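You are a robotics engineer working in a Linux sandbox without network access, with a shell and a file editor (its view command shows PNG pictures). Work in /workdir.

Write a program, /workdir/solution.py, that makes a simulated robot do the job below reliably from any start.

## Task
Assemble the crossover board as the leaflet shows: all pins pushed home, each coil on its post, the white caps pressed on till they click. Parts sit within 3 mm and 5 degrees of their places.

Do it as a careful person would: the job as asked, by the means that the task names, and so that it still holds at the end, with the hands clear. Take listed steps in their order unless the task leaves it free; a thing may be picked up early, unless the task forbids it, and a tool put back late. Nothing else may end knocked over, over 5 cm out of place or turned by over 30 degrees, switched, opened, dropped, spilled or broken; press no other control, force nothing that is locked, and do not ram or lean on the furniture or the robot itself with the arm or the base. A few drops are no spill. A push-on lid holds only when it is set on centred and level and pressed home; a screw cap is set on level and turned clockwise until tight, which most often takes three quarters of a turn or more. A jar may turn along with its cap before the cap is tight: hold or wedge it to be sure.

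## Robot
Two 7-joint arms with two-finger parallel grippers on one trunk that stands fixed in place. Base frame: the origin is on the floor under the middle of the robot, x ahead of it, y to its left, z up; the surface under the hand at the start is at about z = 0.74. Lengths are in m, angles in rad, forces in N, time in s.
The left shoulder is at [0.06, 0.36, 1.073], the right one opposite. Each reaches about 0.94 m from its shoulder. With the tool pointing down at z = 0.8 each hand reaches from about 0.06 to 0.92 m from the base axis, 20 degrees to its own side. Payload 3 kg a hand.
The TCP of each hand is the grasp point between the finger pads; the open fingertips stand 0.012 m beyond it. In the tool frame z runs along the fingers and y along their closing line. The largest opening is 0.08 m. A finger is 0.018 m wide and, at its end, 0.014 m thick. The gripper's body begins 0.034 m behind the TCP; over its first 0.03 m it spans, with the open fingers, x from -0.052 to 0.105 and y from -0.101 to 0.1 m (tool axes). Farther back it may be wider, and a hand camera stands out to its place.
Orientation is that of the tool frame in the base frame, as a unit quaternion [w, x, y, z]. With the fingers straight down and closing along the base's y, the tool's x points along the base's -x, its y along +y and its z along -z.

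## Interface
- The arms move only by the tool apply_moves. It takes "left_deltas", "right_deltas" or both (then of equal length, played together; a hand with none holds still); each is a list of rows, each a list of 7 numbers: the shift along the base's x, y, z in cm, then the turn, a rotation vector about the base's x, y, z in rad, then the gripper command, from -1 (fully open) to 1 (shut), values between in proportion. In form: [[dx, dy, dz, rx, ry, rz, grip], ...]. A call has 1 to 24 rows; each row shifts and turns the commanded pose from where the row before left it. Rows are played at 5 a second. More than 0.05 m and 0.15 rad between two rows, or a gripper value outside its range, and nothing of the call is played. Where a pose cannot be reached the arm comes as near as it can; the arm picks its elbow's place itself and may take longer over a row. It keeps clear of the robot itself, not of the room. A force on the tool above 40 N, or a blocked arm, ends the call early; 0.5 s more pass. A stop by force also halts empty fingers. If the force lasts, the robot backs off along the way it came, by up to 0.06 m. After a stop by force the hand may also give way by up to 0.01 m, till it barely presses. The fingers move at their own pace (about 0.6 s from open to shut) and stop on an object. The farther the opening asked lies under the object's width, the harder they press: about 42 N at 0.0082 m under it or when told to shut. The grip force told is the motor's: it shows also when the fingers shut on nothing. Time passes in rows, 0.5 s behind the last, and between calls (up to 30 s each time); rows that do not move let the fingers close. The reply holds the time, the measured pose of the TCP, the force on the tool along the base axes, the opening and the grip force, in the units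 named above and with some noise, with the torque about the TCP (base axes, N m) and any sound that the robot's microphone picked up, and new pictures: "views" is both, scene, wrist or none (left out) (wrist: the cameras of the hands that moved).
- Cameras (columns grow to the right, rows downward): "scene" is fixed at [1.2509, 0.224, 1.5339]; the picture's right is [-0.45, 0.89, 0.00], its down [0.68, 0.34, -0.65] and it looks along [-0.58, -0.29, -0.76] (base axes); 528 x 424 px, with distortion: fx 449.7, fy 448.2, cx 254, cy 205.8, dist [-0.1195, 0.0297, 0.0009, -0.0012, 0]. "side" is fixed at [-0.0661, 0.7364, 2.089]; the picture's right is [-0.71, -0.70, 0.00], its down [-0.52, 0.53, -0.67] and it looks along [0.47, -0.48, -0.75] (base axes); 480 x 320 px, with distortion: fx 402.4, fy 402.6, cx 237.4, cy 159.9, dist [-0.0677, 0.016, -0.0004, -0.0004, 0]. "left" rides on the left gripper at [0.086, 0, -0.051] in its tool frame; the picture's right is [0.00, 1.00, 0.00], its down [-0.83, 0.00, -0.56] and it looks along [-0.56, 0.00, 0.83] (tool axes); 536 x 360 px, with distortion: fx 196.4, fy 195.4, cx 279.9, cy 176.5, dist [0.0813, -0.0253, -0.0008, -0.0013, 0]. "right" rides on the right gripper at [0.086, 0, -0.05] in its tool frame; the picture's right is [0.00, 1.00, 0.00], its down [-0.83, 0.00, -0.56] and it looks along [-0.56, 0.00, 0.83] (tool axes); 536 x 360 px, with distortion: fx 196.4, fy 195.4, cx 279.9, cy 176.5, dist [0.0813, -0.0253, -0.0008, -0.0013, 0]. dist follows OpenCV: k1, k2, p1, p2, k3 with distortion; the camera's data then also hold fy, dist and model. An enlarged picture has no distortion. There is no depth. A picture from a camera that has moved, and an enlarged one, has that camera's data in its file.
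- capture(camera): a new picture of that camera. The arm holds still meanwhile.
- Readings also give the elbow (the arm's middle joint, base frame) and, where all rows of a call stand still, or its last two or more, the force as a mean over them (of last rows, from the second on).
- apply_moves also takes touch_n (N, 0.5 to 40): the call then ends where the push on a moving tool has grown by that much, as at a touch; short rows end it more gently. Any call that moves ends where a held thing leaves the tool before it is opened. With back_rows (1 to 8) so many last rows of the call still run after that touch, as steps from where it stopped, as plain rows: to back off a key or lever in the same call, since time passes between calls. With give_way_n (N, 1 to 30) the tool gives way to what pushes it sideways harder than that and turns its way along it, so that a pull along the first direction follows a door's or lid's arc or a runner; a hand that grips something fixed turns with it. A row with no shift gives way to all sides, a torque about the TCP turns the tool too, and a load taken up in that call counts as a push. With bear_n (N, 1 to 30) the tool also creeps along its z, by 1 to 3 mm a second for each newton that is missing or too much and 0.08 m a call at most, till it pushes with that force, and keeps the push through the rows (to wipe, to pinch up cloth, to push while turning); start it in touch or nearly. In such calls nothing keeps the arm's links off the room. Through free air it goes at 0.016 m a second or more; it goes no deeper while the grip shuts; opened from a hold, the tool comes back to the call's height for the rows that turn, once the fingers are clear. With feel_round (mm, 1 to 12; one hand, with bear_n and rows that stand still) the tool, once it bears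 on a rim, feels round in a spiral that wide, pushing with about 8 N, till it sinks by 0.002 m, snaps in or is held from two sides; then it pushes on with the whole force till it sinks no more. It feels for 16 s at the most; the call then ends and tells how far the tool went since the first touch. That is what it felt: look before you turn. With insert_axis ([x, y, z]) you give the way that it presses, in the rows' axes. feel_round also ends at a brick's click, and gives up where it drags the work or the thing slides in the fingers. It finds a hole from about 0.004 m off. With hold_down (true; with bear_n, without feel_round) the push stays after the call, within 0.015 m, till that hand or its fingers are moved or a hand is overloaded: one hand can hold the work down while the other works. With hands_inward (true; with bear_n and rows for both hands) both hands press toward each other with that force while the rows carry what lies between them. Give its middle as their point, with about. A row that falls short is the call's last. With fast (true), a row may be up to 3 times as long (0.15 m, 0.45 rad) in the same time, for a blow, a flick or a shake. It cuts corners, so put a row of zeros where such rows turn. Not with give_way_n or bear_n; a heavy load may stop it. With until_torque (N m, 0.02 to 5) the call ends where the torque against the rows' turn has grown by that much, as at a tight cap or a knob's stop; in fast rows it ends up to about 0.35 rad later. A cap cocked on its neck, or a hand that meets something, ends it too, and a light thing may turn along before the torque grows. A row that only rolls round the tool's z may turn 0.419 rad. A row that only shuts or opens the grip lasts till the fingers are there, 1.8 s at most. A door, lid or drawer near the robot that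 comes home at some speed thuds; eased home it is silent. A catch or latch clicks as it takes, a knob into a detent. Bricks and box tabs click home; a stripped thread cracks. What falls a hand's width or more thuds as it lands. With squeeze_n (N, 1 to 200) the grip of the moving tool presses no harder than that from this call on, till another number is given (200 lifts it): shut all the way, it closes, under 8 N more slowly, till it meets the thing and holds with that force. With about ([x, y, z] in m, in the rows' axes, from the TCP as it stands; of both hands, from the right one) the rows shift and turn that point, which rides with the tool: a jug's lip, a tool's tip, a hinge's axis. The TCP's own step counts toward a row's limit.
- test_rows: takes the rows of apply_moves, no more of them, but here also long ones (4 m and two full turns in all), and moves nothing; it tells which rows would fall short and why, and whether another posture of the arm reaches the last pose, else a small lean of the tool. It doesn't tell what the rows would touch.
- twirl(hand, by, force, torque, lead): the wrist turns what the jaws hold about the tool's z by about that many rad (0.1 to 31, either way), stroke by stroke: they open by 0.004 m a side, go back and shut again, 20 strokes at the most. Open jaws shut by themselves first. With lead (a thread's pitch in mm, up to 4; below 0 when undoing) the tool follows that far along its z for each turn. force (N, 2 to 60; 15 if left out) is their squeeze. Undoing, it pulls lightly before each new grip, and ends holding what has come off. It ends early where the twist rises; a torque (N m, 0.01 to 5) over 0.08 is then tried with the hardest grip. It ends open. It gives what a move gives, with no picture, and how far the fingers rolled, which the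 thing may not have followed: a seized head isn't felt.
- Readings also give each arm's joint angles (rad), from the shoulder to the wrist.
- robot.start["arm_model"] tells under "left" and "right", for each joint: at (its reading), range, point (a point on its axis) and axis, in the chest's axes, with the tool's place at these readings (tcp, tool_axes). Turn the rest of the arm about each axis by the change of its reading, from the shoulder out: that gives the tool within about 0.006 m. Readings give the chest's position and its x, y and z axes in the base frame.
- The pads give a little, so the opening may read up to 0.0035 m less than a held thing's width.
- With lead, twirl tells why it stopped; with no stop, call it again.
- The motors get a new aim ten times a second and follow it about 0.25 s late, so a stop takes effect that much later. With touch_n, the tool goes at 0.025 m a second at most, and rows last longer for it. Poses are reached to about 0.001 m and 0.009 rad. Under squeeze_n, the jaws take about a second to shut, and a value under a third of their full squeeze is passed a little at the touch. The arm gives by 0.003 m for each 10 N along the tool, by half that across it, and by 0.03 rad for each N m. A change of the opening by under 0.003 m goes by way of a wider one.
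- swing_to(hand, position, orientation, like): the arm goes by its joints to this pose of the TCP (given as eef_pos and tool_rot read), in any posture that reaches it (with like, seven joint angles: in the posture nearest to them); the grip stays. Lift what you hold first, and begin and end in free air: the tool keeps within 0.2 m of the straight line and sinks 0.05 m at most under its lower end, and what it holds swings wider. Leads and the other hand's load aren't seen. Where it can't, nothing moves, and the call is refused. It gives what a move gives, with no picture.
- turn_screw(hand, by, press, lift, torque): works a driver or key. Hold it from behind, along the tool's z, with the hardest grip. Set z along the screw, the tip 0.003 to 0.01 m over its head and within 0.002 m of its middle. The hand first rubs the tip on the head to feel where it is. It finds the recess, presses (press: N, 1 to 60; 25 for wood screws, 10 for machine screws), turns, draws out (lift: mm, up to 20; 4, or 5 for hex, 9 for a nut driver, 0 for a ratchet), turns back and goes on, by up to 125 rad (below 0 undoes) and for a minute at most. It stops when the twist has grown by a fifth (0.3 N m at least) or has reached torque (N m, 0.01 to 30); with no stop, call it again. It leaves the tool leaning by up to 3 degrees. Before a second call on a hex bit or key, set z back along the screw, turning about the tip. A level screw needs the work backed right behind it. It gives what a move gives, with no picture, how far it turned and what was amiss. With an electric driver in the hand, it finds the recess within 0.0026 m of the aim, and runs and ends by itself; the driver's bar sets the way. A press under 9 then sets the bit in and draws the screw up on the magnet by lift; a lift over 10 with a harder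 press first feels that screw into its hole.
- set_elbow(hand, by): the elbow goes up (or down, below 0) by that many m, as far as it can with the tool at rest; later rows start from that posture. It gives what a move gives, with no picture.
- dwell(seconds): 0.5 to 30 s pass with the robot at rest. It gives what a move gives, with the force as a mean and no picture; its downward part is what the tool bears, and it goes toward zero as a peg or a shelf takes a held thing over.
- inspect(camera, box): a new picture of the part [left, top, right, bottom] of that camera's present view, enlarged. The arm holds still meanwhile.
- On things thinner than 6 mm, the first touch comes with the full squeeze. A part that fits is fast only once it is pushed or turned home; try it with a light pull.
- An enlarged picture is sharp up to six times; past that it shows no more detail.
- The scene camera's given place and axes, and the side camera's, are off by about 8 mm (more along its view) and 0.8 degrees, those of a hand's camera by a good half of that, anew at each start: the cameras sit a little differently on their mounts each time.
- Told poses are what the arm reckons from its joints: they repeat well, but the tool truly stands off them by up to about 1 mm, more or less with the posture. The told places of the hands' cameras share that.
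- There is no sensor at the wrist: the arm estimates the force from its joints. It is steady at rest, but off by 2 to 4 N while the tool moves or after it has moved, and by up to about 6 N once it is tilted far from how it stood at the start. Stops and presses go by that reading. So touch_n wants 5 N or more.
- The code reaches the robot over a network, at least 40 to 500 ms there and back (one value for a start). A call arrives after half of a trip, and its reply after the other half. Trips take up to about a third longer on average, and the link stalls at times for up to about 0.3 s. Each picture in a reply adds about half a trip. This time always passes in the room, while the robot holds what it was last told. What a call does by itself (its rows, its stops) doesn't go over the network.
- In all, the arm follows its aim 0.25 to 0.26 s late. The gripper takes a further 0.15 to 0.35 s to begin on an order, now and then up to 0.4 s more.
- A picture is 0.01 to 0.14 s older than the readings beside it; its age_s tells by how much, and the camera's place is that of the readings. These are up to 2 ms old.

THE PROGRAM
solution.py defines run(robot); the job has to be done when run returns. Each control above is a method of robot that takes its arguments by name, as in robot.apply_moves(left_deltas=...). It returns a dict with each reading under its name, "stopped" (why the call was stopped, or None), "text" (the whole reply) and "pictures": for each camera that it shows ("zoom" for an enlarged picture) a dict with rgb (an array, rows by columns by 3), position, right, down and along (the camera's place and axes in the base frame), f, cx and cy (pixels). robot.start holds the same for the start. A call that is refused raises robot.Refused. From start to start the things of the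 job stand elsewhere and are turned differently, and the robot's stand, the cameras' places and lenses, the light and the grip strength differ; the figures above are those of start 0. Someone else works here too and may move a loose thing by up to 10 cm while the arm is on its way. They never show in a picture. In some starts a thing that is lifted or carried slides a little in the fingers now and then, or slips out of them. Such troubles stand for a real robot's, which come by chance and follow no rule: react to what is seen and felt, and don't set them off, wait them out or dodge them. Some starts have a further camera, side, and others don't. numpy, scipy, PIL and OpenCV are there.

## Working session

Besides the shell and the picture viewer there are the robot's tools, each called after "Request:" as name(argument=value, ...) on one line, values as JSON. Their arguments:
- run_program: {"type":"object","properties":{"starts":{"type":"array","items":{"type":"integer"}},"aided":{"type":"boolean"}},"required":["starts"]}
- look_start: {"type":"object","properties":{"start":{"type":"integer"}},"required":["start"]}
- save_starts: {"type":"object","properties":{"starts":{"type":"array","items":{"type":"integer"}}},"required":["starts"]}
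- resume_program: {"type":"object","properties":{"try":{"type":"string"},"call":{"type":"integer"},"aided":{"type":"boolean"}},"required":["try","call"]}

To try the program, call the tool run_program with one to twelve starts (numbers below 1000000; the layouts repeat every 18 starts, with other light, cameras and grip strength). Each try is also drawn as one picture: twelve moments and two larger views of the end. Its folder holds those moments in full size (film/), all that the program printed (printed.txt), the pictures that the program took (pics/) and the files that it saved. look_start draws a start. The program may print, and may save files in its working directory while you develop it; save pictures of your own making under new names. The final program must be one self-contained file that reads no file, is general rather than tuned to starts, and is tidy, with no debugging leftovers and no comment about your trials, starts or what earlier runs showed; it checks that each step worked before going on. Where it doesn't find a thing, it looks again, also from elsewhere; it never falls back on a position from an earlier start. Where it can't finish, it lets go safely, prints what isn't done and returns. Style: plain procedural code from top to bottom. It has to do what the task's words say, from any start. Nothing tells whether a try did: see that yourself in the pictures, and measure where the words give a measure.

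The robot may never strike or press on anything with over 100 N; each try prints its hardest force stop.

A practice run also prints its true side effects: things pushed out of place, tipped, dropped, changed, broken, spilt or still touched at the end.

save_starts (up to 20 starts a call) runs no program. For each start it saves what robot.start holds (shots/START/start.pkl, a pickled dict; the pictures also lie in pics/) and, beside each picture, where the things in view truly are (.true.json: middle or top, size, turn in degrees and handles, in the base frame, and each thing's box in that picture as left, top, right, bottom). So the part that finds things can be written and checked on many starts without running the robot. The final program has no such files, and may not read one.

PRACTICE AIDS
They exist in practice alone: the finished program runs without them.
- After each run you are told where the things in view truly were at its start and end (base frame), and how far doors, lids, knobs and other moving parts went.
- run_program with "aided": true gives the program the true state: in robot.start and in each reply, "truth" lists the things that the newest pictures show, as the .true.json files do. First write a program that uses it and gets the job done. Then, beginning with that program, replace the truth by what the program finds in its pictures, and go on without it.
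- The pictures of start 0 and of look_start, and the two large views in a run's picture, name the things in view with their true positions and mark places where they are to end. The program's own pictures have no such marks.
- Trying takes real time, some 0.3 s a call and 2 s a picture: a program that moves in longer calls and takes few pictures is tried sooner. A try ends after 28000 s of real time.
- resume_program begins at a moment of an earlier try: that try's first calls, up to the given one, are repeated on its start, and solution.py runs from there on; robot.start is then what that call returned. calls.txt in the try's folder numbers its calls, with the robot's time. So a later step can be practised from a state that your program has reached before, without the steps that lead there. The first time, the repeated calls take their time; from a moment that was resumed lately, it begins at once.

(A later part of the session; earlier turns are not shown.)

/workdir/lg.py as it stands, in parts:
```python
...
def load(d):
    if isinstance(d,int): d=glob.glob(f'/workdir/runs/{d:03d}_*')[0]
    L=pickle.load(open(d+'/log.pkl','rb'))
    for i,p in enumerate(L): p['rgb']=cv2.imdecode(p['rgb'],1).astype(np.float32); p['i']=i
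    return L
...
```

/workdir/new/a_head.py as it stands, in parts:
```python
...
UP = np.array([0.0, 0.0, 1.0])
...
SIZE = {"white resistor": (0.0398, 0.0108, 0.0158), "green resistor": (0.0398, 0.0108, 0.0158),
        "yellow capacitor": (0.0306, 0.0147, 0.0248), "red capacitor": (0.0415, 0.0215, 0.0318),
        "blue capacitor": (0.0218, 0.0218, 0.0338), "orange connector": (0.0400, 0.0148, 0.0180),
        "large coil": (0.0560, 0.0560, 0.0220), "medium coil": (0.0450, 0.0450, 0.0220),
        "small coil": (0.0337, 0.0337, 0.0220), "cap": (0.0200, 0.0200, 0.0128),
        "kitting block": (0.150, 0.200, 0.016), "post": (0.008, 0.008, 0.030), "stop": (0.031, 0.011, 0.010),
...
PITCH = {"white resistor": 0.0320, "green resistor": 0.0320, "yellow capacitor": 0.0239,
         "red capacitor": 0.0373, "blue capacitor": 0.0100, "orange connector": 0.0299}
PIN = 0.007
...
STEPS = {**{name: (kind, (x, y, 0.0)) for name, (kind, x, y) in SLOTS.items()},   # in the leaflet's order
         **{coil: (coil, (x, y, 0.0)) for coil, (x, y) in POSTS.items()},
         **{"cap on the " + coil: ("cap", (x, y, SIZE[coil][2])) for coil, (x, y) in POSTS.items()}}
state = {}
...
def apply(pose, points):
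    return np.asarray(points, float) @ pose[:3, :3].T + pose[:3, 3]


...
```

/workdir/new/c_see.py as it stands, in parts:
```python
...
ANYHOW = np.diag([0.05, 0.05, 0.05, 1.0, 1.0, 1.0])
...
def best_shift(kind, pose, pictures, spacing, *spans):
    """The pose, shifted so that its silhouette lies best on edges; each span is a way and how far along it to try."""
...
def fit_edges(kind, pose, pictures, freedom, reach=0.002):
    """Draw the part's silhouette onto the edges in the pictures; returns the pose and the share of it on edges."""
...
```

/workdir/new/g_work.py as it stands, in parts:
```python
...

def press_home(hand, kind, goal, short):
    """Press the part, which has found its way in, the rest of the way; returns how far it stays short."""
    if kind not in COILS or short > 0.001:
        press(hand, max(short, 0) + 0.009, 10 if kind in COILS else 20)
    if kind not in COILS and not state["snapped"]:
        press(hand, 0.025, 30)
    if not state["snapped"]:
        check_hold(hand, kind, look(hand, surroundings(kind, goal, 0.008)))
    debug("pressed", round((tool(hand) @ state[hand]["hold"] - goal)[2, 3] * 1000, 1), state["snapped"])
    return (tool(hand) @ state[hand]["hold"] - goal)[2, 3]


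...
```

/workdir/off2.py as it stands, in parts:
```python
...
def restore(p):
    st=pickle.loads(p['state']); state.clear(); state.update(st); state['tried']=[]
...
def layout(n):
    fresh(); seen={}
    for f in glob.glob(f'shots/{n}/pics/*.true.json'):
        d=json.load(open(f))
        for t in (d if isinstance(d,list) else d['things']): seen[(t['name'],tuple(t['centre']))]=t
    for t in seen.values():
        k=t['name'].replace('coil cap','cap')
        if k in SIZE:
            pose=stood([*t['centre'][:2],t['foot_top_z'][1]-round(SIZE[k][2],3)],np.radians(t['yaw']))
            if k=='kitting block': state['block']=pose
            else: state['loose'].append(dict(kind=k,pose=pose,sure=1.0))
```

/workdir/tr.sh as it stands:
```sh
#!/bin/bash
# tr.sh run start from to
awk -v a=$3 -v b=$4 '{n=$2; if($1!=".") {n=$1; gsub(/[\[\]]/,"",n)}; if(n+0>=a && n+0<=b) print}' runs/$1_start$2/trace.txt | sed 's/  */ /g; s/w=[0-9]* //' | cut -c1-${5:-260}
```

```bash
cd /workdir && ./tr.sh 018 236 243 257 300 | cut -c1-290; cat > t29.py <<'E'
# holds: wide search against staying put
from off2 import *
import sys
def cerr(p,kind,pose):
    c=apply(pose,[0,0,(SIZE[kind][2]-(PIN if kind in PITCH else 0))/2]); ts=[x for x in p['truth'] if x['name'].replace('coil cap','cap')==kind]
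    return min([(c-x['centre'])*1000 for x in ts]+[np.full(3,99.)],key=np.linalg.norm)
out=[]
for d in sorted(sum([glob.glob('runs/'+a.replace('s','_start')) for a in sys.argv[2:]],[])):
    L=lg.load(d)
    for k,p in enumerate(L):
        if p['tag'] not in('deliver','press_home'): continue
        restore(p); h=p['hand']; kind=STEPS[list(STEPS)[len(state['done'])]][0]
        pose,cl=p['tool']@state[h]['hold'],p['tool'][:3,1]; fr=np.array([[*(0.002*cl),0,0,0],ANYHOW[2]]); r=[]
        for lo,hi in ((-0.001,0.001),(-SIZE[kind][2],0.001),(-SIZE[kind][2],0.008)):
            q=best_shift(kind,pose,[p],0.0007,(cl,-0.0014,0.0014),(UP,lo,hi)); q,s=fit_edges(kind,q,[p],fr,0.0015); r+=[s,cerr(p,kind,q)[2]]
        out.append((d[5:],k,kind,L[k-1]['tag']=='pick' and p['tag']=='deliver',np.degrees(np.arctan2(-p['tool'][2,0],-p['tool'][2,2])),cerr(p,kind,pose)[2],*r))
pickle.dump(out,open(f'/tmp/hold_{sys.argv[1]}.pkl','wb'))
E
(python3 t29.py a '017s*' '013s*' &); python3 t29.py b '018s*' '016s*' '019s*'; while pgrep -f t29.py >/dev/null; do sleep 2; done; python3 - <<'E'
import pickle,numpy as np
D=pickle.load(open('/tmp/hold_a.pkl','rb'))+pickle.load(open('/tmp/hold_b.pkl','rb'))
print(len(D))
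for r in D:
    if r[3] and max(abs(r[5]),abs(r[11]))>2.5: print(r[0][:3]+r[0][9:],r[1],r[2][:6],f"lean{r[4]:.0f} e0={r[5]:.0f} | stay q{r[6]:.2f} e{r[7]:.0f} | down q{r[8]:.2f} e{r[9]:.0f} | wide q{r[10]:.2f} e{r[11]:.0f}")
E
```

```text
 . 243 t=302.8 r n=4 [0.6116, -0.2214, 0.7737] F=[-1.7, 1.5, 0.0] gap=0.0392 elb=-0.17 q6=-0.43 
 . 244 t=304.5 r n=5 [0.6123, -0.2212, 0.8257] F=[-2.0, 1.5, -0.2] gap=0.0392 elb=-0.15 q6=-0.29 
 . 245 t=305.5 r n=2 [0.612, -0.2259, 0.8302] F=[-2.1, 1.8, -1.6] gap=0.0392 elb=-0.22 q6=-0.46 
 . 246 t=306.6 r n=2 [0.6127, -0.2354, 0.831] F=[-1.6, 0.8, -0.4] gap=0.0392 elb=-0.27 q6=-0.58 
 . 247 t=307.4 r n=2 [0.612, -0.2366, 0.8301] F=[-1.1, 0.2, -0.7] gap=0.0392 elb=-0.26 q6=-0.57 right hand out of reach, approached as far as the arm can: row 1 (row 1: joint 5, 6 at its end (1 is at the shoulder); short by 0.003 m and 0.087 rad)
 . 248 t=308.2 r n=2 [0.6121, -0.2384, 0.8291] F=[-0.9, 0.1, -0.4] gap=0.0392 elb=-0.26 q6=-0.58 right hand out of reach, approached as far as the arm can: row 1 (row 1: joint 5, 6 at its end (1 is at the shoulder); short by 0.004 m and 0.105 rad)
 . 249 t=308.9 r n=2 [0.6102, -0.239, 0.828] F=[-2.4, -0.2, -0.1] gap=0.0392 elb=-0.26 q6=-0.57 right hand out of reach, approached as far as the arm can: row 1 (row 1: joint 5, 6 at its end (1 is at the shoulder); short by 0.004 m and 0.105 rad)
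 . 250 t=309.7 r n=2 [0.6091, -0.2406, 0.8278] F=[-1.4, 0.2, 0.5] gap=0.0392 elb=-0.27 q6=-0.57 right hand out of reach, approached as far as the arm can: row 1 (row 1: joint 5, 6 at its end (1 is at the shoulder); short by 0.004 m and 0.105 rad)
 . 251 t=310.5 r n=3 [0.6084, -0.2412, 0.8268] F=[-0.9, 0.2, -0.1] gap=0.0392 elb=-0.27 q6=-0.57 right hand out of reach, approached as far as the arm can: row 1 (row 1: joint 5, 6 at its end (1 is at the shoulder); short by 0.004 m and 0.105 rad)
 . 252 picture 36 deliver
[252] hold p36 [-0. 0.5 1.2] 0.0deg q0.88 gap0.0392 err=[ 1.9 -0.2 -0.3] true yaw -112.0 tilt 67
 . 253 t=311.4 r n=2 {'touch_n': 8} [0.6073, -0.2427, 0.8264] F=[-1.4, 0.2, 0.0] gap=0.0392 elb=-0.27 q6=-0.57 right hand out of reach, approached as far as the arm can: row 1 (row 1: joint 5, 6 at its end (1 is at the shoulder); short by 0.004 m and 0.105 rad)
 . 254 t=312.2 r n=2 {'touch_n': 8} [0.6067, -0.2433, 0.8255] F=[-1.4, 0.1, 0.1] gap=0.0392 elb=-0.28 q6=-0.57 right hand out of reach, approached as far as the arm can: row 1 (row 1: joint 5, 6 at its end (1 is at the shoulder); short by 0.004 m and 0.105 rad)
 . 255 t=312.9 r n=2 {'touch_n': 8} [0.6055, -0.2449, 0.8246] F=[-1.2, 0.8, -0.3] gap=0.0392 elb=-0.28 q6=-0.56 right hand out of reach, approached as far as the arm can: row 1 (row 1: joint 5, 6 at its end (1 is at the shoulder); short by 0.004 m and 0.105 rad)
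 . 256 t=313.9 r n=2 {'touch_n': 8} [0.6042, -0.2452, 0.823] F=[-0.5, 0.1, 0.0] gap=0.0392 elb=-0.28 q6=-0.57 right hand out of reach, approached as far as the arm can: row 1 (row 1: joint 5, 6 at its end (1 is at the shoulder); short by 0.004 m and 0.122 rad)
 . 257 t=314.8 r n=11 {'touch_n': 8} [0.6043, -0.2454, 0.8233] F=[0.1, 1.0, 0.7] gap=0.0392 elb=-0.29 q6=-0.57 right hand out of reach, approached as far as the arm can: row 1 (row 1: joint 5, 6 at its end (1 is at the shoulder); short by 0.004 m and 0.122 rad)
[257] touch 49.4 False
982
013200 25 yellow lean0 e0=23 | stay q0.46 e18 | down q0.88 e3 | wide q0.88 e3
013200 138 yellow lean-0 e0=21 | stay q0.32 e21 | down q0.90 e1 | wide q0.90 e1
013202 48 yellow lean-40 e0=-2 | stay q0.67 e-4 | down q0.67 e-4 | wide q0.67 e-3
013202 62 yellow lean-47 e0=-3 | stay q0.88 e-2 | down q0.88 e-2 | wide q0.88 e-2
013202 109 orange lean0 e0=5 | stay q0.98 e1 | down q0.94 e1 | wide q0.94 e1
017221 30 green  lean-34 e0=0 | stay q1.00 e-3 | down q1.00 e-3 | wide q1.00 e-3
017221 164 cap lean-46 e0=-0 | stay q0.72 e4 | down q0.72 e4 | wide q0.73 e4
017221 176 cap lean-46 e0=-1 | stay q0.56 e6 | down q0.26 e-12 | wide q0.50 e6
017221 188 cap lean-46 e0=-1 | stay q0.56 e6 | down q0.23 e-13 | wide q0.56 e6
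017221 194 cap lean13 e0=0 | stay q0.56 e-1 | down q0.54 e-1 | wide q0.31 e4
017221 200 cap lean-40 e0=-1 | stay q0.42 e-4 | down q0.43 e-4 | wide q0.63 e4
017221 224 cap lean-47 e0=-2 | stay q0.71 e3 | down q0.71 e3 | wide q0.71 e3
017221 236 cap lean-46 e0=-1 | stay q0.57 e5 | down q0.23 e-13 | wide q0.57 e5
017221 260 cap lean34 e0=-1 | stay q0.36 e-0 | down q0.36 e-0 | wide q0.33 e7
017224 153 cap lean9 e0=-1 | stay q0.57 e-0 | down q0.57 e-0 | wide q0.49 e5
017225 40 yellow lean-49 e0=-1 | stay q0.88 e2 | down q0.81 e-12 | wide q0.81 e-12
017225 67 yellow lean-52 e0=-2 | stay q0.70 e0 | down q0.64 e-5 | wide q0.64 e-5
017225 121 cap lean28 e0=1 | stay q0.53 e1 | down q0.54 e1 | wide q0.30 e8
017225 127 cap lean-53 e0=-1 | stay q0.64 e-5 | down q0.66 e-5 | wide q0.66 e-5
017225 147 cap lean-53 e0=-1 | stay q0.57 e-0 | down q0.92 e-11 | wide q0.92 e-11
017226 90 blue c lean-55 e0=1 | stay q1.00 e3 | down q1.00 e3 | wide q1.00 e3
017228 30 yellow lean0 e0=19 | stay q0.38 e19 | down q0.98 e-0 | wide q0.98 e-0
017228 43 orange lean0 e0=7 | stay q0.60 e4 | down q0.93 e1 | wide q0.93 e1
017228 168 cap lean-46 e0=-2 | stay q0.92 e-3 | down q0.92 e-3 | wide q0.92 e-3
017228 198 cap lean-53 e0=-1 | stay q0.57 e-0 | down q0.84 e-9 | wide q0.84 e-9
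017231 16 white  lean12 e0=6 | stay q0.61 e2 | down q0.89 e-0 | wide q0.90 e-0
017231 180 cap lean33 e0=0 | stay q0.42 e0 | down q0.47 e-4 | wide q0.47 e-4
016202 46 blue c lean3 e0=23 | stay q0.37 e21 | down q0.82 e0 | wide q0.82 e0
016212 38 white  lean-34 e0=-3 | stay q0.87 e-2 | down q0.87 e-2 | wide q0.88 e-2
016213 33 yellow lean-48 e0=-3 | stay q1.00 e1 | down q1.00 e1 | wide q1.00 e1
016215 28 yellow lean-0 e0=5 | stay q0.80 e2 | down q0.90 e1 | wide q0.90 e1
016215 48 orange lean-29 e0=2 | stay q0.30 e2 | down q0.30 e2 | wide q0.82 e6
016215 65 orange lean-28 e0=2 | stay q1.00 e4 | down q1.00 e4 | wide q0.99 e4
016217 72 orange lean-46 e0=-1 | stay q0.54 e-3 | down q0.73 e-22 | wide q0.73 e-22
018232 39 blue c lean-48 e0=-0 | stay q0.87 e1 | down q0.68 e-9 | wide q0.68 e-9
018232 104 cap lean-53 e0=-1 | stay q0.50 e3 | down q0.50 e3 | wide q0.49 e3
018233 16 white  lean12 e0=3 | stay q0.87 e-0 | down q0.83 e-0 | wide q0.83 e-0
018233 19 green  lean1 e0=3 | stay q0.90 e-0 | down q0.89 e-0 | wide q0.90 e-0
018234 47 red ca lean-37 e0=0 | stay q0.69 e3 | down q0.69 e3 | wide q0.68 e3
018234 107 cap lean-53 e0=-1 | stay q0.43 e4 | down q0.43 e4 | wide q0.43 e6
018236 27 white  lean-45 e0=-1 | stay q0.66 e7 | down q0.66 e7 | wide q0.62 e7
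018236 45 white  lean-46 e0=-2 | stay q0.30 e-1 | down q0.30 e-1 | wide q0.58 e6
018236 54 white  lean16 e0=-3 | stay q0.90 e-1 | down q0.90 e-1 | wide q0.90 e-1
018236 63 white  lean-48 e0=-2 | stay q0.26 e-2 | down q0.39 e-29 | wide q0.39 e-29
018236 134 cap lean-53 e0=-0 | stay q0.59 e-3 | down q0.87 e-12 | wide q0.87 e-12
018237 27 white  lean-55 e0=-2 | stay q0.83 e-3 | down q0.83 e-3 | wide q0.83 e-3
018237 54 yellow lean-52 e0=-3 | stay q0.63 e-0 | down q0.81 e-6 | wide q0.81 e-6
018238 117 cap lean24 e0=1 | stay q0.37 e0 | down q0.37 e0 | wide q0.32 e7
018240 50 yellow lean-51 e0=-1 | stay q0.46 e-1 | down q0.66 e-7 | wide q0.66 e-7
018240 70 orange lean-52 e0=-1 | stay q0.41 e-6 | down q0.52 e-8 | wide q0.52 e-8
018241 115 cap lean-52 e0=0 | stay q0.68 e-3 | down q0.69 e-3 | wide q0.69 e-3
018243 55 blue c lean-51 e0=-1 | stay q0.88 e1 | down q0.91 e1 | wide q0.69 e5
019242 42 cap lean-1 e0=0 | stay q0.30 e-0 | down q0.27 e0 | wide q0.53 e4
```

```bash
cd /workdir; ls; ls new; wc -l new/*.py; cat build.sh; cat new/a_head.py new/b_move.py
```

```text
build.sh
cal0.pkl
dev.py
ed.py
lg.py
mkres.py
mont.py
new
new_bak_016
new_bak_017
new_bak_018
new_bak_019
off.py
off2.py
pics
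runs
shots
sm.py
sol_dbg_013.py
solution.py
src
start0
t1.py
t10.py
t11.py
t12.py
t13.py
t14.py
t15.py
t16.py
t17.py
t18.py
t19.py
t2.py
t20.py
t21.py
t22.py
t23.py
t24.py
t25.py
t26.py
t27.py
t28.py
t29.py
t3.py
t4.py
t5.py
t6.py
t7.py
t8.py
t9.py
tr.sh
vw.py
a_head.py
b_move.py
c_see.py
d_board.py
e_find.py
f_plan.py
g_work.py
x_drop.py
x_elb.py
x_res.py
z_dbg.py
  221 new/a_head.py
  204 new/b_move.py
  230 new/c_see.py
   91 new/d_board.py
  244 new/e_find.py
  195 new/f_plan.py
  219 new/g_work.py
   25 new/x_drop.py
   28 new/x_elb.py
   11 new/x_res.py
   64 new/z_dbg.py
 1532 total
#!/bin/bash
# build.sh [dbg|final] [extra test file]
cd /workdir
F="new/a_head.py new/b_move.py new/c_see.py new/d_board.py new/e_find.py new/f_plan.py new/g_work.py"
if [ "$1" = final ]; then cat $F | grep -v '^ *debug[a-z_]*(' > solution.py; else cat $F new/z_dbg.py $2 > solution.py; fi
python3 -c "import ast;ast.parse(open('solution.py').read())" && wc -l solution.py
"""Assemble the crossover board: resistors, capacitors and connector, then the coils, then their caps.

Each hand camera is first calibrated on the board's holes. Every part is then found in the pictures,
gripped in a way that is within reach and clear of everything else, checked in the fingers, and pressed
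home by touch. A part that is moved, slides or falls is looked for again and, if need be, stood up.
Lengths are in m, angles in rad and forces in N; a pose is a 4 x 4 matrix in the base frame.
"""
import cv2
import numpy as np
from scipy.optimize import least_squares
from scipy.spatial.transform import Rotation

# ---------------------------------------------------------------- the robot

SIDE = {"left": 1, "right": -1}
OTHER = {"left": "right", "right": "left"}
SHOULDER = {"left": np.array([0.06, 0.36, 1.073]), "right": np.array([0.06, -0.36, 1.073])}
ARM = 0.708                                   # shoulder to wrist, a little short of stretched
WRIST = 0.207                                 # from the wrist to the TCP
OPEN = 0.08
UP = np.array([0.0, 0.0, 1.0])
DOWN = np.diag([-1.0, 1.0, -1.0])             # fingers down, closing along y, camera toward the robot
CAMERA_AT = np.array([0.0862, 0.0, -0.0508])  # the hand camera in the tool frame
CAMERA_AXES = np.array([[0.0, -0.8269, -0.5623], [1.0, 0.0, 0.0], [0.0, -0.5623, 0.8269]])
# The hand as boxes (x, y and z ranges in the tool frame); a finger's y counts from its pad.
FINGER = [((-0.009, 0.009), (0.0, 0.014), (-0.006, 0.012)), ((-0.010, 0.010), (0.010, 0.020), (-0.016, -0.008)),
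          ((-0.010, 0.010), (0.014, 0.027), (-0.034, -0.016))]
PALM = [((-0.019, 0.019), (-0.101, 0.101), (-0.060, -0.034)), ((-0.028, 0.028), (-0.101, 0.101), (-0.105, -0.070)),
        ((-0.050, -0.028), (-0.017, 0.017), (-0.079, -0.043)), ((0.078, 0.093), (-0.014, 0.014), (-0.060, -0.047)),
        ((0.093, 0.107), (-0.014, 0.014), (-0.075, -0.063)), ((-0.050, 0.050), (-0.050, 0.050), (-0.220, -0.115))]

# ---------------------------------------------------------------- the parts
# A part's frame has its origin under the middle of its body, x along its row of pins and z up.

SIZE = {"white resistor": (0.0398, 0.0108, 0.0158), "green resistor": (0.0398, 0.0108, 0.0158),
        "yellow capacitor": (0.0306, 0.0147, 0.0248), "red capacitor": (0.0415, 0.0215, 0.0318),
        "blue capacitor": (0.0218, 0.0218, 0.0338), "orange connector": (0.0400, 0.0148, 0.0180),
        "large coil": (0.0560, 0.0560, 0.0220), "medium coil": (0.0450, 0.0450, 0.0220),
        "small coil": (0.0337, 0.0337, 0.0220), "cap": (0.0200, 0.0200, 0.0128),
        "kitting block": (0.150, 0.200, 0.016), "post": (0.008, 0.008, 0.030), "stop": (0.031, 0.011, 0.010),
        "silver disc": (0.016, 0.016, 0.001)}     # on top of the blue capacitor
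PITCH = {"white resistor": 0.0320, "green resistor": 0.0320, "yellow capacitor": 0.0239,
         "red capacitor": 0.0373, "blue capacitor": 0.0100, "orange connector": 0.0299}
PIN = 0.007
COILS = ("medium coil", "small coil", "large coil")
GROOVES = (-0.075, -0.025, 0.025, 0.075)      # they run along the kitting block's x
# A colour is one or more ranges: least and most hue (degrees), least and most saturation, least brightness.
# They hold once the picture is balanced so that the table looks like TABLE_RGB.
TABLE_RGB = np.array([110.0, 140.0, 165.0])
WHITE, COPPER, GREEN = [(-60, 300, 0.0, 0.19, 70)], [(8, 29, 0.42, 1.0, 25)], [(115, 160, 0.33, 1.0, 35)]
COLOUR = {**dict.fromkeys(["white resistor", "cap", "post", "stop", "silver disc"], WHITE), **dict.fromkeys(COILS, COPPER),
          "green resistor": GREEN, "yellow capacitor": [(42, 85, 0.38, 1.0, 55)],
          "red capacitor": [(-15, 11, 0.36, 1.0, 35)], "blue capacitor": [(215, 260, 0.42, 1.0, 35)],
          "orange connector": [(12, 31, 0.60, 1.0, 75), (12, 41, 0.51, 1.0, 115), (12, 25, 0.33, 1.0, 130)],
          "kitting block": [(26, 41, 0.22, 0.60, 55), (41, 75, 0.15, 0.38, 130)]}
# Glossy sides mirror what is round them, so from above a part may show only its top: a thin slice of it.
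SLICE = 0.002
SIZE.update({kind + " top": (length, width, SLICE) for kind, (length, width, _) in SIZE.items()})
COLOUR.update({kind + " top": colour for kind, colour in COLOUR.items()})

# ---------------------------------------------------------------- the board, as the leaflet shows it
# The board's frame has its origin in the middle of the top face, x toward the posts and y toward C1.

TABLE = 0.74
BOARD_RISE = 0.0135                           # the top face above the table
BOARD, HOLDER = (0.085, 0.130), (0.098, 0.143)  # half the length and width of the board and of the plate under it
STOPS = [(x * i, y * j, yaw) for x, y, yaw in ((0.061, 0.136, 0.0), (0.091, 0.105, np.pi / 2))
         for i in (-1, 1) for j in (-1, 1)]   # the white blocks that keep the board on the plate
SLOTS = {"R1": ("white resistor", -0.0076, 0.0893), "R2": ("green resistor", -0.0076, -0.0008),
         "R3": ("white resistor", -0.0076, -0.0906), "C2": ("yellow capacitor", -0.0535, 0.0451),
         "C4": ("yellow capacitor", -0.0535, -0.0418), "J1": ("orange connector", -0.0535, -0.0967),
         "C3": ("blue capacitor", -0.0535, 0.0021), "C1": ("red capacitor", -0.0535, 0.0971)}
POSTS = {"medium coil": (0.0470, -0.0906), "small coil": (0.0470, -0.0008), "large coil": (0.0470, 0.0893)}
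HOLES = np.array([[x, y + side * PITCH[kind] / 2, 0.0] for kind, x, y in SLOTS.values() for side in (-1, 1)])
STEPS = {**{name: (kind, (x, y, 0.0)) for name, (kind, x, y) in SLOTS.items()},   # in the leaflet's order
         **{coil: (coil, (x, y, 0.0)) for coil, (x, y) in POSTS.items()},
         **{"cap on the " + coil: ("cap", (x, y, SIZE[coil][2])) for coil, (x, y) in POSTS.items()}}

state = {}


class Failed(Exception):
    """A step could not be done."""


# ---------------------------------------------------------------- geometry

def turn(axis, angle):
    return Rotation.from_euler(axis, angle).as_matrix()


def rotvec(matrix):
    return Rotation.from_matrix(matrix).as_rotvec()


def frame(position, axes=np.eye(3)):
    pose = np.eye(4)
    pose[:3, :3], pose[:3, 3] = axes, position
    return pose


def nudge(step):
    """The pose for a shift step[:3] and a rotation vector step[3:6]."""
    return frame(step[:3], cv2.Rodrigues(np.array(step[3:6], float))[0])


def apply(pose, points):
    return np.asarray(points, float) @ pose[:3, :3].T + pose[:3, 3]


def raised(pose, by):
    return frame(pose[:3, 3] + by * UP, pose[:3, :3])


def at_height(pose, z):
    return raised(pose, z - pose[2, 3])


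def heading(pose):
    return np.arctan2(pose[1, 0], pose[0, 0])


def tilt(pose):
    return np.arccos(np.clip(pose[2, 2], -1, 1))


def apart(a, b):
    """The level distance between two points."""
    return np.hypot(a[0] - b[0], a[1] - b[1])


def around(point, half, up=0.0):
    """The corners of a box that stands on the point."""
    hx, hy = np.broadcast_to(half, 2)
    return np.asarray(point) + np.array([[x, y, z] for x in (-hx, hx) for y in (-hy, hy) for z in (0, up)])


def is_round(kind):
    return SIZE[kind][0] == SIZE[kind][1]


def corners(kind):
    """Points whose hull is the part's body, with its rounded edges."""
    length, width, height = SIZE[kind]
    if is_round(kind):
        bevel = {"cap": 0.0013, "blue capacitor": 0.001, "post": 0.001}.get(kind, 0.0002)
        angles = np.linspace(0, 2 * np.pi, 36, endpoint=False)
        rings = [(width / 2, 0.0), (width / 2, height - bevel), (width / 2 - bevel, height)]
        return np.vstack([np.c_[r * np.cos(angles), r * np.sin(angles), np.full(36, z)] for r, z in rings])
    bevel = 0.0006 if kind in PITCH else 0.0001
    return np.vstack([around([0, 0, dz], (length / 2 - dx, width / 2 - dy), height - 2 * dz)
                      for dx, dy, dz in bevel * (1 - np.eye(3))])


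def pins(kind):
    """The tips of the part's pins."""
    return np.array([[side * PITCH[kind] / 2, 0, -PIN] for side in (-1, 1) if kind in PITCH]).reshape(-1, 3)


def solid(kind):
    return np.vstack([corners(kind), pins(kind)])


def middle(kind, pose):
    return apply(pose, [0, 0, SIZE[kind][2] / 2])


def lowest(kind, pose):
    return apply(pose, corners(kind))[:, 2].min()


def within(pose, half, point):
    """Whether the point lies over the rectangle round the pose."""
    return (np.abs(apply(np.linalg.inv(pose), point)[:2]) <= half).all()


def table(hand):
    return state[hand]["board"][2, 3] - BOARD_RISE if "board" in state[hand] else TABLE


def seat(hand, step):
    """The pose that the step's part is to have."""
    return state[hand]["board"] @ frame(STEPS[step][1], turn("z", np.pi / 2))


def hand_axes(yaw, lean=0.0, roll=0.0):
    """Fingers down, the camera looking toward yaw; lean swings the fingertips that way, roll to its left."""
    return turn("z", yaw) @ turn("y", -lean) @ turn("x", roll) @ DOWN


def bearing(hand, points):
    way = np.asarray(points)[..., :2] - SHOULDER[hand][:2]
    return np.arctan2(way[..., 1], way[..., 0])


def twist(hand, poses):
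    """How far the wrist is turned inward, toward the other hand, at these poses."""
    yaw = np.arctan2(-poses[..., 0, 1], poses[..., 1, 1])
    return (SIDE[hand] * (bearing(hand, poses[..., :3, 3]) - yaw) + 2.35) % (2 * np.pi) - 2.35


def wrist(poses):
    return poses[..., :3, 3] - WRIST * poses[..., :3, 2]


def wrist_bend(hand, poses):
    """How far the fingers point below the forearm's line, with the elbow up."""
    way, axis = wrist(poses) - SHOULDER[hand], poses[..., :3, 2]
    out = np.hypot(way[..., 0], way[..., 1])
    pitch = np.arctan2(axis[..., 2], (axis * way)[..., :2].sum(-1) / out)
    joint = out + 1j * way[..., 2] - 0.088j * np.exp(1j * pitch)
    at_wrist = np.arccos(np.clip((np.abs(joint) ** 2 + 0.393 ** 2 - 0.327 ** 2) / (2 * 0.393 * np.abs(joint)), -1, 1))
    return np.angle(joint) - at_wrist - 0.212 - pitch


def reaches(hand, poses, arm=ARM):
    """Whether the arm is long enough for these poses."""
    axis, way = poses[..., :3, 2], wrist(poses) - SHOULDER[hand]
    along = (way * axis).sum(-1)
    return np.hypot(along, np.linalg.norm(way - along[..., None] * axis, axis=-1) - 0.088) <= arm



# ---------------------------------------------------------------- room for the hand

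CELL, CORNER, CELLS = 0.002, np.array([0.30, -0.70]), (420, 700)  # the map of heights


def disc(radius):
    return cv2.getStructuringElement(cv2.MORPH_ELLIPSE, (2 * int(round(radius)) + 1,) * 2)


def cells(points):
    return np.clip(np.rint((points[..., :2] - CORNER) / CELL).astype(np.int32), 0, np.array(CELLS, np.int32) - 1)


def fixed_things(hand):
    """The posts, the stops and the parts that are in place, each as its kind and pose."""
    if "board" not in state[hand]:
        return []
    board = state[hand]["board"]
    return ([("post", board @ frame([x, y, 0])) for x, y in POSTS.values()]
            + [("stop", board @ frame([x, y, -0.009], turn("z", yaw))) for x, y, yaw in STOPS]
            + [(STEPS[step][0], seat(hand, step)) for step in state["done"]])


def heights(hand, margin, without=None):
    """A map of how high the known things stand within margin of each cell."""
    things = fixed_things(hand) + [(thing["kind"], thing["pose"]) for thing in state["loose"] if thing is not without]
    if "block" in state:
        things.append(("kitting block", state["block"]))
    solids = [apply(pose, corners(kind)) for kind, pose in things]
    solids += [apply(thing["pose"], [tip, tip * [1, 1, 0]]) for thing in state["loose"] for tip in pins(thing["kind"])]
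    if "board" in state[hand]:
        solids += [apply(state[hand]["board"], around(z * UP, half)) for z, half in ((-0.007, HOLDER), (0, BOARD))]
    ground = np.full(CELLS, table(hand), np.float32)
    for points in sorted(solids, key=lambda points: points[:, 2].max()):
        cv2.fillConvexPoly(ground, cv2.convexHull(cells(points)[:, ::-1].copy()), float(points[:, 2].max()))
    if "leaflet" in state[hand]:
        foot, end = state[hand]["leaflet"]
        x, y = (CORNER[k] + CELL * np.arange(CELLS[k]) for k in (0, 1))
        ground += np.outer(np.clip(2 * (x - foot + 0.006), 0, 0.35), SIDE[hand] * (end - y) > -0.01)
    return cv2.dilate(ground, disc(margin / CELL))


def hand_points(opening):
    """Points all over the hand's surface, in the tool frame."""
    points = []
    for box in PALM + [(x, side * (np.array(y) + opening / 2), z) for x, y, z in FINGER for side in (-1, 1)]:
        spacing = 0.006 + 0.12 * abs(box[2][1])
        grid = np.stack(np.meshgrid(*[np.linspace(a, b, int(abs(b - a) / spacing) + 2) for a, b in box]), -1)
        grid[1:-1, 1:-1, 1:-1] = np.nan
        points.append(grid[~np.isnan(grid[..., 0])])
    return np.vstack(points)


def headroom(ground, poses, points):
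    """For each pose, by how much all the points stay above the ground."""
    room = []
    for first in range(0, len(poses), 200):
        some = poses[first:first + 200]
        placed = points @ some[:, :3, :3].transpose(0, 2, 1) + some[:, None, :3, 3]
        at = cells(placed)
        room.extend((placed[..., 2] - ground[at[..., 0], at[..., 1]]).min(1))
    return np.array(room)


# ---------------------------------------------------------------- moving

def note(reply):
    """Keep the readings of a reply, and whether a part was heard to snap home."""
    for hand in SIDE:
        if hand + "_eef_pos" in reply:
            w, x, y, z = reply[hand + "_tool_rot"]
            state[hand]["pose"] = frame(reply[hand + "_eef_pos"], Rotation.from_quat([x, y, z, w]).as_matrix())
            state[hand].update(gap=reply[hand + "_finger_gap"], elbow=np.array(reply[hand + "_elbow"]))
    sounds = " ".join(line for line in reply["text"].split("\n") if line.startswith("heard"))
    if "snap" in sounds or "click" in sounds:
        state["snapped"] = True
    return reply


def tool(hand):
    return state[hand]["pose"].copy()


def as_deltas(hand, rows):
    grip = float(np.clip(1 - 2 * state[hand]["opening"] / OPEN, -1, 1))
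    return {hand + "_deltas": [[*map(float, 100 * row[:3]), *map(float, row[3:]), grip] for row in rows]}


def tuck_elbow(hand):
    """Raise the elbow if it has swung aside, where it could meet the room."""
    outward = SIDE[hand] * turn("z", bearing(hand, wrist(tool(hand))))[:, 1]
    if not -0.10 < (state[hand]["elbow"] - SHOULDER[hand]) @ outward < 0.04:
        note(state["robot"].set_elbow(hand=hand, by=0.3))


def play(hand, rows, **options):
    """Play rows of shift and rotation vector, in calls that swing the elbow little; returns whether they all ran."""
    rows = np.array(rows)
    while len(rows):
        sweeps = np.abs(rows[:24, 5]) + 2 * np.hypot(*rows[:24, :2].T)
        swings = np.cumsum(np.hypot(*rows[:24, 3:5].T) + (0.1 + np.hypot(*tool(hand)[:2, 2])) * sweeps)
        count = max((swings <= 0.25).sum(), 1)
        if note(state["robot"].apply_moves(**as_deltas(hand, rows[:count]), **options))["stopped"]:
            return False
        if swings[count - 1] > 0.04 and not options:
            tuck_elbow(hand)
        rows = rows[count:]
    return True


def stride(start, end):
    return np.r_[end[:3, 3] - start[:3, 3], rotvec(end[:3, :3] @ start[:3, :3].T)]


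def move(hand, *poses, step=0.035, rest=1, **options):
    """Go through the poses in straight lines."""
    arm = state[hand]
    if np.linalg.norm(rotvec(arm["aim"] @ arm["pose"][:3, :3].T)) > 0.02:
        arm["aim"] = arm["pose"][:3, :3]
    rows = []
    for start, end in zip((frame(arm["pose"][:3, 3], arm["aim"]), *poses), poses):
        row = stride(start, end)
        count = int(max(np.linalg.norm(row[:3]) / step, np.linalg.norm(row[3:]) / 0.12)) + 1
        rows += [row / count] * count
    arm["aim"] = poses[-1][:3, :3]
    return play(hand, rows + [np.zeros(6)] * rest, **options)


def shift(hand, by, step, **options):
    count = int(np.linalg.norm(by) / step) + 1
    return play(hand, [np.r_[by, 0, 0, 0] / count] * count, **options)


def arrive(hand, *poses, within=0.0007, **options):
    """Go through the poses and trim the last one by the readings; returns whether the hand got there."""
    free = move(hand, *poses, **options)
    for trims_left in (3, 2, 1, 0):
        off = (poses[-1] - tool(hand))[:3, 3]
        if not free or not trims_left or not within < np.linalg.norm(off) < 0.01:
            return free and np.linalg.norm(off) < max(within, 0.003)
        free = shift(hand, 0.7 * off, 0.02)


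def set_fingers(hand, opening):
    state[hand]["opening"] = min(opening, OPEN)
    play(hand, [np.zeros(6)] * 4)


def route(hand, start, end):
    """Poses that lead up from start and across to above end, with the hand and its load clear of all things."""
    way, twists = [start, end], twist(hand, np.array([start, end]))
    if np.ptp(twists) > 2.2:
        halfway = (start + end)[:3, 3] / 2
        way.insert(1, frame(halfway, hand_axes(bearing(hand, halfway) - SIDE[hand] * twists.mean())))
    crossing = []
    for a, b in zip(way, way[1:]):
        for row in np.outer(np.linspace(0, 1, 13), stride(a, b)):
            crossing.append(at_height(frame(a[:3, 3] + row[:3], nudge(row)[:3, :3] @ a[:3, :3]), 0.0))
    ground = np.maximum(heights(hand, 0.008), table(hand) + 0.05)
    level = 0.008 - headroom(ground, np.array(crossing), np.vstack([hand_points(OPEN), state[hand]["load"]])).min()
    return [at_height(pose, max(pose[2, 3], level)) for pose in way]


def travel(hand, pose, **options):
    return arrive(hand, *route(hand, tool(hand), pose), pose, **options)


def rise(hand):
    """Go straight up till the hand and its load are above all things."""
    return move(hand, route(hand, tool(hand), tool(hand))[0], step=0.012, rest=0)


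def can_follow(hand, poses):
    """Whether the arm could go through the poses."""
    make_way(hand)
    rows = [stride(start, end) for start, end in zip([tool(hand)] + poses, poses)]
    try:
        return "every row is in reach" in state["robot"].test_rows(**as_deltas(hand, rows))["text"]
    except state["robot"].Refused:
        return False


def park(hand):
    rest = frame([0.48, 0.38 * SIDE[hand], 0.98], DOWN)
    if np.abs(stride(tool(hand), rest)).max() > 0.02:
        state[hand]["opening"] = OPEN
        travel(hand, rest, within=0.01)


def make_way(hand):
    """Take the other hand out of this one's way."""
    park(OTHER[hand])


def viewpoint(hand, axes, distance, target):
    """A pose within reach that has the target in the camera's view, clear of the fingers."""
    ray = axes @ CAMERA_AXES @ np.array([0.0, -0.16, 0.987])
    pose = frame(np.asarray(target) - distance * ray - axes @ CAMERA_AT, axes)
    while not reaches(hand, pose, ARM - 0.005) and apart(pose[:3, 3], SHOULDER[hand]) > 0.3:
        pose[:3, 3] -= 0.004 * turn("z", bearing(hand, pose[:3, 3]))[:, 0]
    ground = np.maximum(heights(hand, 0.01), table(hand) + 0.05)
    return raised(pose, max(0.008 - headroom(ground, pose[None], hand_points(OPEN))[0], 0))
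```

```bash
cd /workdir; cat new/g_work.py
```

```text
# ---------------------------------------------------------------- picking and placing

def holding(hand):
    return state[hand]["opening"] == 0 and state[hand]["gap"] > 0.005


def surroundings(kind, pose, margin, below=0.0):
    """Points round the part, for a picture that is to show it with a margin."""
    return (apply(pose, corners(kind))[:, None] + around([0, 0, -margin - below], margin, 2 * margin + below)).reshape(-1, 3)


def take_load(hand, kind, pose):
    """Note that the hand holds the part, which is at this pose now and may slide down yet."""
    body, inverse = apply(pose, solid(kind)), np.linalg.inv(tool(hand))
    state[hand].update(hold=inverse @ pose, load=apply(inverse, np.vstack([body, body - 0.6 * SIZE[kind][2] * UP])))


def check_hold(hand, kind, picture):
    """Measure how far the part has slid in the fingers."""
    pose, closing = tool(hand) @ state[hand]["hold"], tool(hand)[:3, 1]
    pose = best_shift(kind, pose, [picture], 0.0007, (closing, -0.0014, 0.0014), (UP, -SIZE[kind][2], 0.008))
    pose, share = fit_edges(kind, pose, [picture], np.array([[*(0.002 * closing), 0, 0, 0], ANYHOW[2]]), 0.0015)
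    debug_hold(hand, kind, picture, pose, share)
    if share > 0.4:
        take_load(hand, kind, pose)


def let_go(hand):
    set_fingers(hand, max(state[hand]["gap"], state[hand]["width"]) + RELEASE)
    state[hand]["load"] = np.zeros((0, 3))
    rise(hand)


def pick(hand, thing, grip, leeway):
    """Grip the thing; returns whether the hand has it."""
    arm, kind = state[hand], thing["kind"]
    make_way(hand)
    arm["width"] = span(kind, np.abs(grip[:3, 1]).argmax())
    arm["opening"] = arm["width"] + leeway
    if not travel(hand, raised(thing["pose"] @ grip, 0.045), within=0.003):
        return False
    pose, share = fit_standing(kind, thing["pose"], look(hand, surroundings(kind, thing["pose"], 0.01)), 0.006)
    debug_near(hand, kind, thing["pose"], pose, share)
    if share < 0.55:
        return False
    thing["pose"] = pose
    if not arrive(hand, raised(pose @ grip, 0.04), pose @ grip, step=0.005, touch_n=8):
        rise(hand)
        return False
    set_fingers(hand, 0.0)
    if abs(arm["gap"] - arm["width"] + 0.001) > 0.004:
        let_go(hand)
        return False
    hold = np.linalg.inv(grip)
    hold[[0, 2], 3] = apply(np.linalg.inv(tool(hand)), pose[:3, 3])[[0, 2]]
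    take_load(hand, kind, tool(hand) @ hold)
    return True


def drag(hand, pose, by):
    """Set the shut fingertips on what is under the pose, and draw it along."""
    make_way(hand)
    state[hand]["opening"] = 0.001
    if travel(hand, raised(pose, 0.03)) and arrive(hand, raised(pose, 0.003), step=0.005, touch_n=8):
        if not move(hand, raised(pose, -0.006), step=0.002, rest=0, touch_n=5):
            shift(hand, by, 0.002, bear_n=6)
    rise(hand)


def on_holes(picture, kind, goal):
    """The goal, shifted to where the picture shows the part's holes."""
    holes = apply(goal, pins(kind) * [1, 1, 0])
    pixels = [find_hole(picture, hole, 0.0025) for hole in holes]
    offsets = [cast(picture, pixel, hole[2]) - hole for pixel, hole in zip(pixels, holes) if pixel is not None]
    debug("holes", np.round(np.array(offsets) * 1000, 2).tolist())
    return frame(np.mean(offsets, axis=0)) @ goal if offsets else goal


def entry_depth(kind, goal, home):
    """How far the part goes down from where it meets the top of its holes, groove or post."""
    if kind not in PITCH:
        return 0.0 if not home else 0.008 if kind == "cap" else SIZE["post"][2]
    enters = home or tilt(goal) < 0.3 and in_groove(goal[:3, 3])
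    return lowest(kind, goal) - apply(goal, pins(kind))[:, 2].min() if enters else 0.0


def touch_down(hand, target, depth):
    """Let the part down by touch; returns whether it stopped beside its way in, about depth short of the target."""
    above = at_height(target, max(tool(hand)[2, 3], target[2, 3] + depth + 0.003))
    if arrive(hand, above, raised(target, depth + 0.003), step=0.005, touch_n=8):
        move(hand, raised(target, -0.02), step=0.003, rest=0, touch_n=6)
    short = tool(hand)[2, 3] - target[2, 3]
    debug("touch", round(short * 1000, 1), state["snapped"])
    return depth > 0 and holding(hand) and not state["snapped"] and depth - 0.003 < short < depth + 0.004


def lower(hand, target, depth, home):
    """Set the part down, feeling for its holes, post or groove if need be; returns how far it stays short."""
    missed = touch_down(hand, target, depth)
    if missed and home:
        play(hand, [np.zeros(6)] * 3, bear_n=12, feel_round=4, insert_axis=[0, 0, -1])
        debug("felt", np.round((tool(hand) - target)[:3, 3] * 1000, 1), state["snapped"])
    for across in (0.002, -0.002, 0.004, -0.004):
        if missed and not home:               # dab, since feeling round would drag the loose block along
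            shift(hand, 0.004 * UP, 0.005)
            missed = touch_down(hand, frame(across * state["block"][:3, 1]) @ target, depth)
            debug("dab", across, missed)
    return tool(hand)[2, 3] - target[2, 3]


def press(hand, by, force):
    """Push down till the force is reached, and take the load off again."""
    aim = tool(hand)[2, 3] - by
    if shift(hand, -by * UP, 0.002, touch_n=force):
        shift(hand, (tool(hand)[2, 3] - aim) * UP, 0.01)


def press_home(hand, kind, goal, short):
    """Press the part, which has found its way in, the rest of the way; returns how far it stays short."""
    if kind not in COILS or short > 0.001:
        press(hand, max(short, 0) + 0.009, 10 if kind in COILS else 20)
    if kind not in COILS and not state["snapped"]:
        press(hand, 0.025, 30)
    if not state["snapped"]:
        check_hold(hand, kind, look(hand, surroundings(kind, goal, 0.008)))
    debug("pressed", round((tool(hand) @ state[hand]["hold"] - goal)[2, 3] * 1000, 1), state["snapped"])
    return (tool(hand) @ state[hand]["hold"] - goal)[2, 3]


def deliver(hand, kind, goal, home):
    """Set the held part into the goal, and press if that is its home; returns how far it is short, or None if not in."""
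    arm, gripped, depth = state[hand], state[hand]["hold"], entry_depth(kind, goal, home)
    holes, blind = home and kind in PITCH, depth and is_round(kind) and kind in PITCH
    for swing in np.array([0, 1, -1, 2, -2] if blind else [0, 0, 0]) * (0.1 if home else 0.2):
        aim = spun(goal, [swing])[0]
        if not rise(hand) or not move(hand, *route(hand, tool(hand), aim @ np.linalg.inv(arm["hold"]))) or not holding(hand):
            return None
        shown = surroundings(kind, tool(hand) @ arm["hold"], 0.004, 0.6 * SIZE[kind][2])
        picture = look(hand, np.vstack([shown, around(goal[:3, 3], 0.026)]) if holes else shown)
        check_hold(hand, kind, picture)
        if home and np.linalg.norm((arm["hold"] - gripped)[:3, 3]) > 0.006:
            return None
        if holes:
            aim = spun(on_holes(picture, kind, goal), [swing])[0]
        short = lower(hand, aim @ np.linalg.inv(arm["hold"]), depth, home)
        if home and holding(hand) and not state["snapped"] and short < depth - 0.003:
            short = press_home(hand, kind, goal, short)
        if state["snapped"] or holding(hand) and short < (depth - 0.003 if depth else 0.015):
            return short
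    return None


def put_down(hand):
    """Set whatever the hand holds on what is under it, and let go."""
    if holding(hand):
        move(hand, at_height(tool(hand), table(hand) + 0.012), step=0.005, rest=0, touch_n=6)
    let_go(hand)


def is_in(hand, step, pose):
    """Whether a part at this pose has already found its way into its holes or onto its post."""
    kind, home = STEPS[step][0], seat(hand, step)
    turned = not is_round(kind) and abs(np.sin(heading(pose) - heading(home))) > 0.1
    return (tilt(pose) < 0.1 and not turned and apart(pose[:3, 3], home[:3, 3]) < 0.004
            and -0.004 < (pose - home)[2, 3] < entry_depth(kind, home, True) - 0.002)


def do_step(step):
    """Move a part of the step's kind, as often as it takes, till it is home."""
    kind, last_seen, state["tried"] = STEPS[step][0], None, []
    for _ in range(24):
        thing = find(kind, last_seen)
        choice, last_seen, state["snapped"] = plan(step, thing), thing["pose"][:3, 3], False
        if choice is None:
            drag(*plan_drag(thing))
            forget(thing)
            continue
        hand, grip, leeway, goal, home = choice
        picked = pick(hand, thing, grip, leeway)
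        forget(thing)
        if not picked:
            continue
        was_in = home and is_in(hand, step, thing["pose"])
        short = press_home(hand, kind, goal, (thing["pose"] - goal)[2, 3]) if was_in else deliver(hand, kind, goal, home)
        if short is None and holding(hand) and deliver(hand, kind, thing["pose"], False) is None:
            put_down(hand)
        else:
            let_go(hand)
        last_seen = tool(hand)[:3, 3]
        if home and short is not None and (state["snapped"] or (was_in or kind in COILS) and short < 0.003):
            return
    raise Failed(f"the {kind} would not go home")


def run(robot):
    state.clear()
    state.update(robot=robot, left={}, right={}, done=[], loose=[], snapped=False)
    note(robot.start)
    for hand in SIDE:
        lens = robot.start["pictures"].get(hand) or robot.capture(camera=hand)["pictures"][hand]
        state[hand].update(aim=tool(hand)[:3, :3], opening=OPEN, mount=np.zeros(6), load=np.zeros((0, 3)), lens=lens)
    try:
        make_way("left")
        calibrate("left", find_board("left"))
        survey("left")
        make_way("right")
        calibrate("right", state["left"]["board"])
        for step in STEPS:
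            debug("STEP", step)
            do_step(step)
            state["done"].append(step)
    except (Failed, robot.Refused) as trouble:
        print(f"Stopped: {trouble}. Not done: {', '.join(step for step in STEPS if step not in state['done'])}.")
    for hand in SIDE:
        if state[hand]["opening"] == 0:
            put_down(hand)
        park(hand)
```

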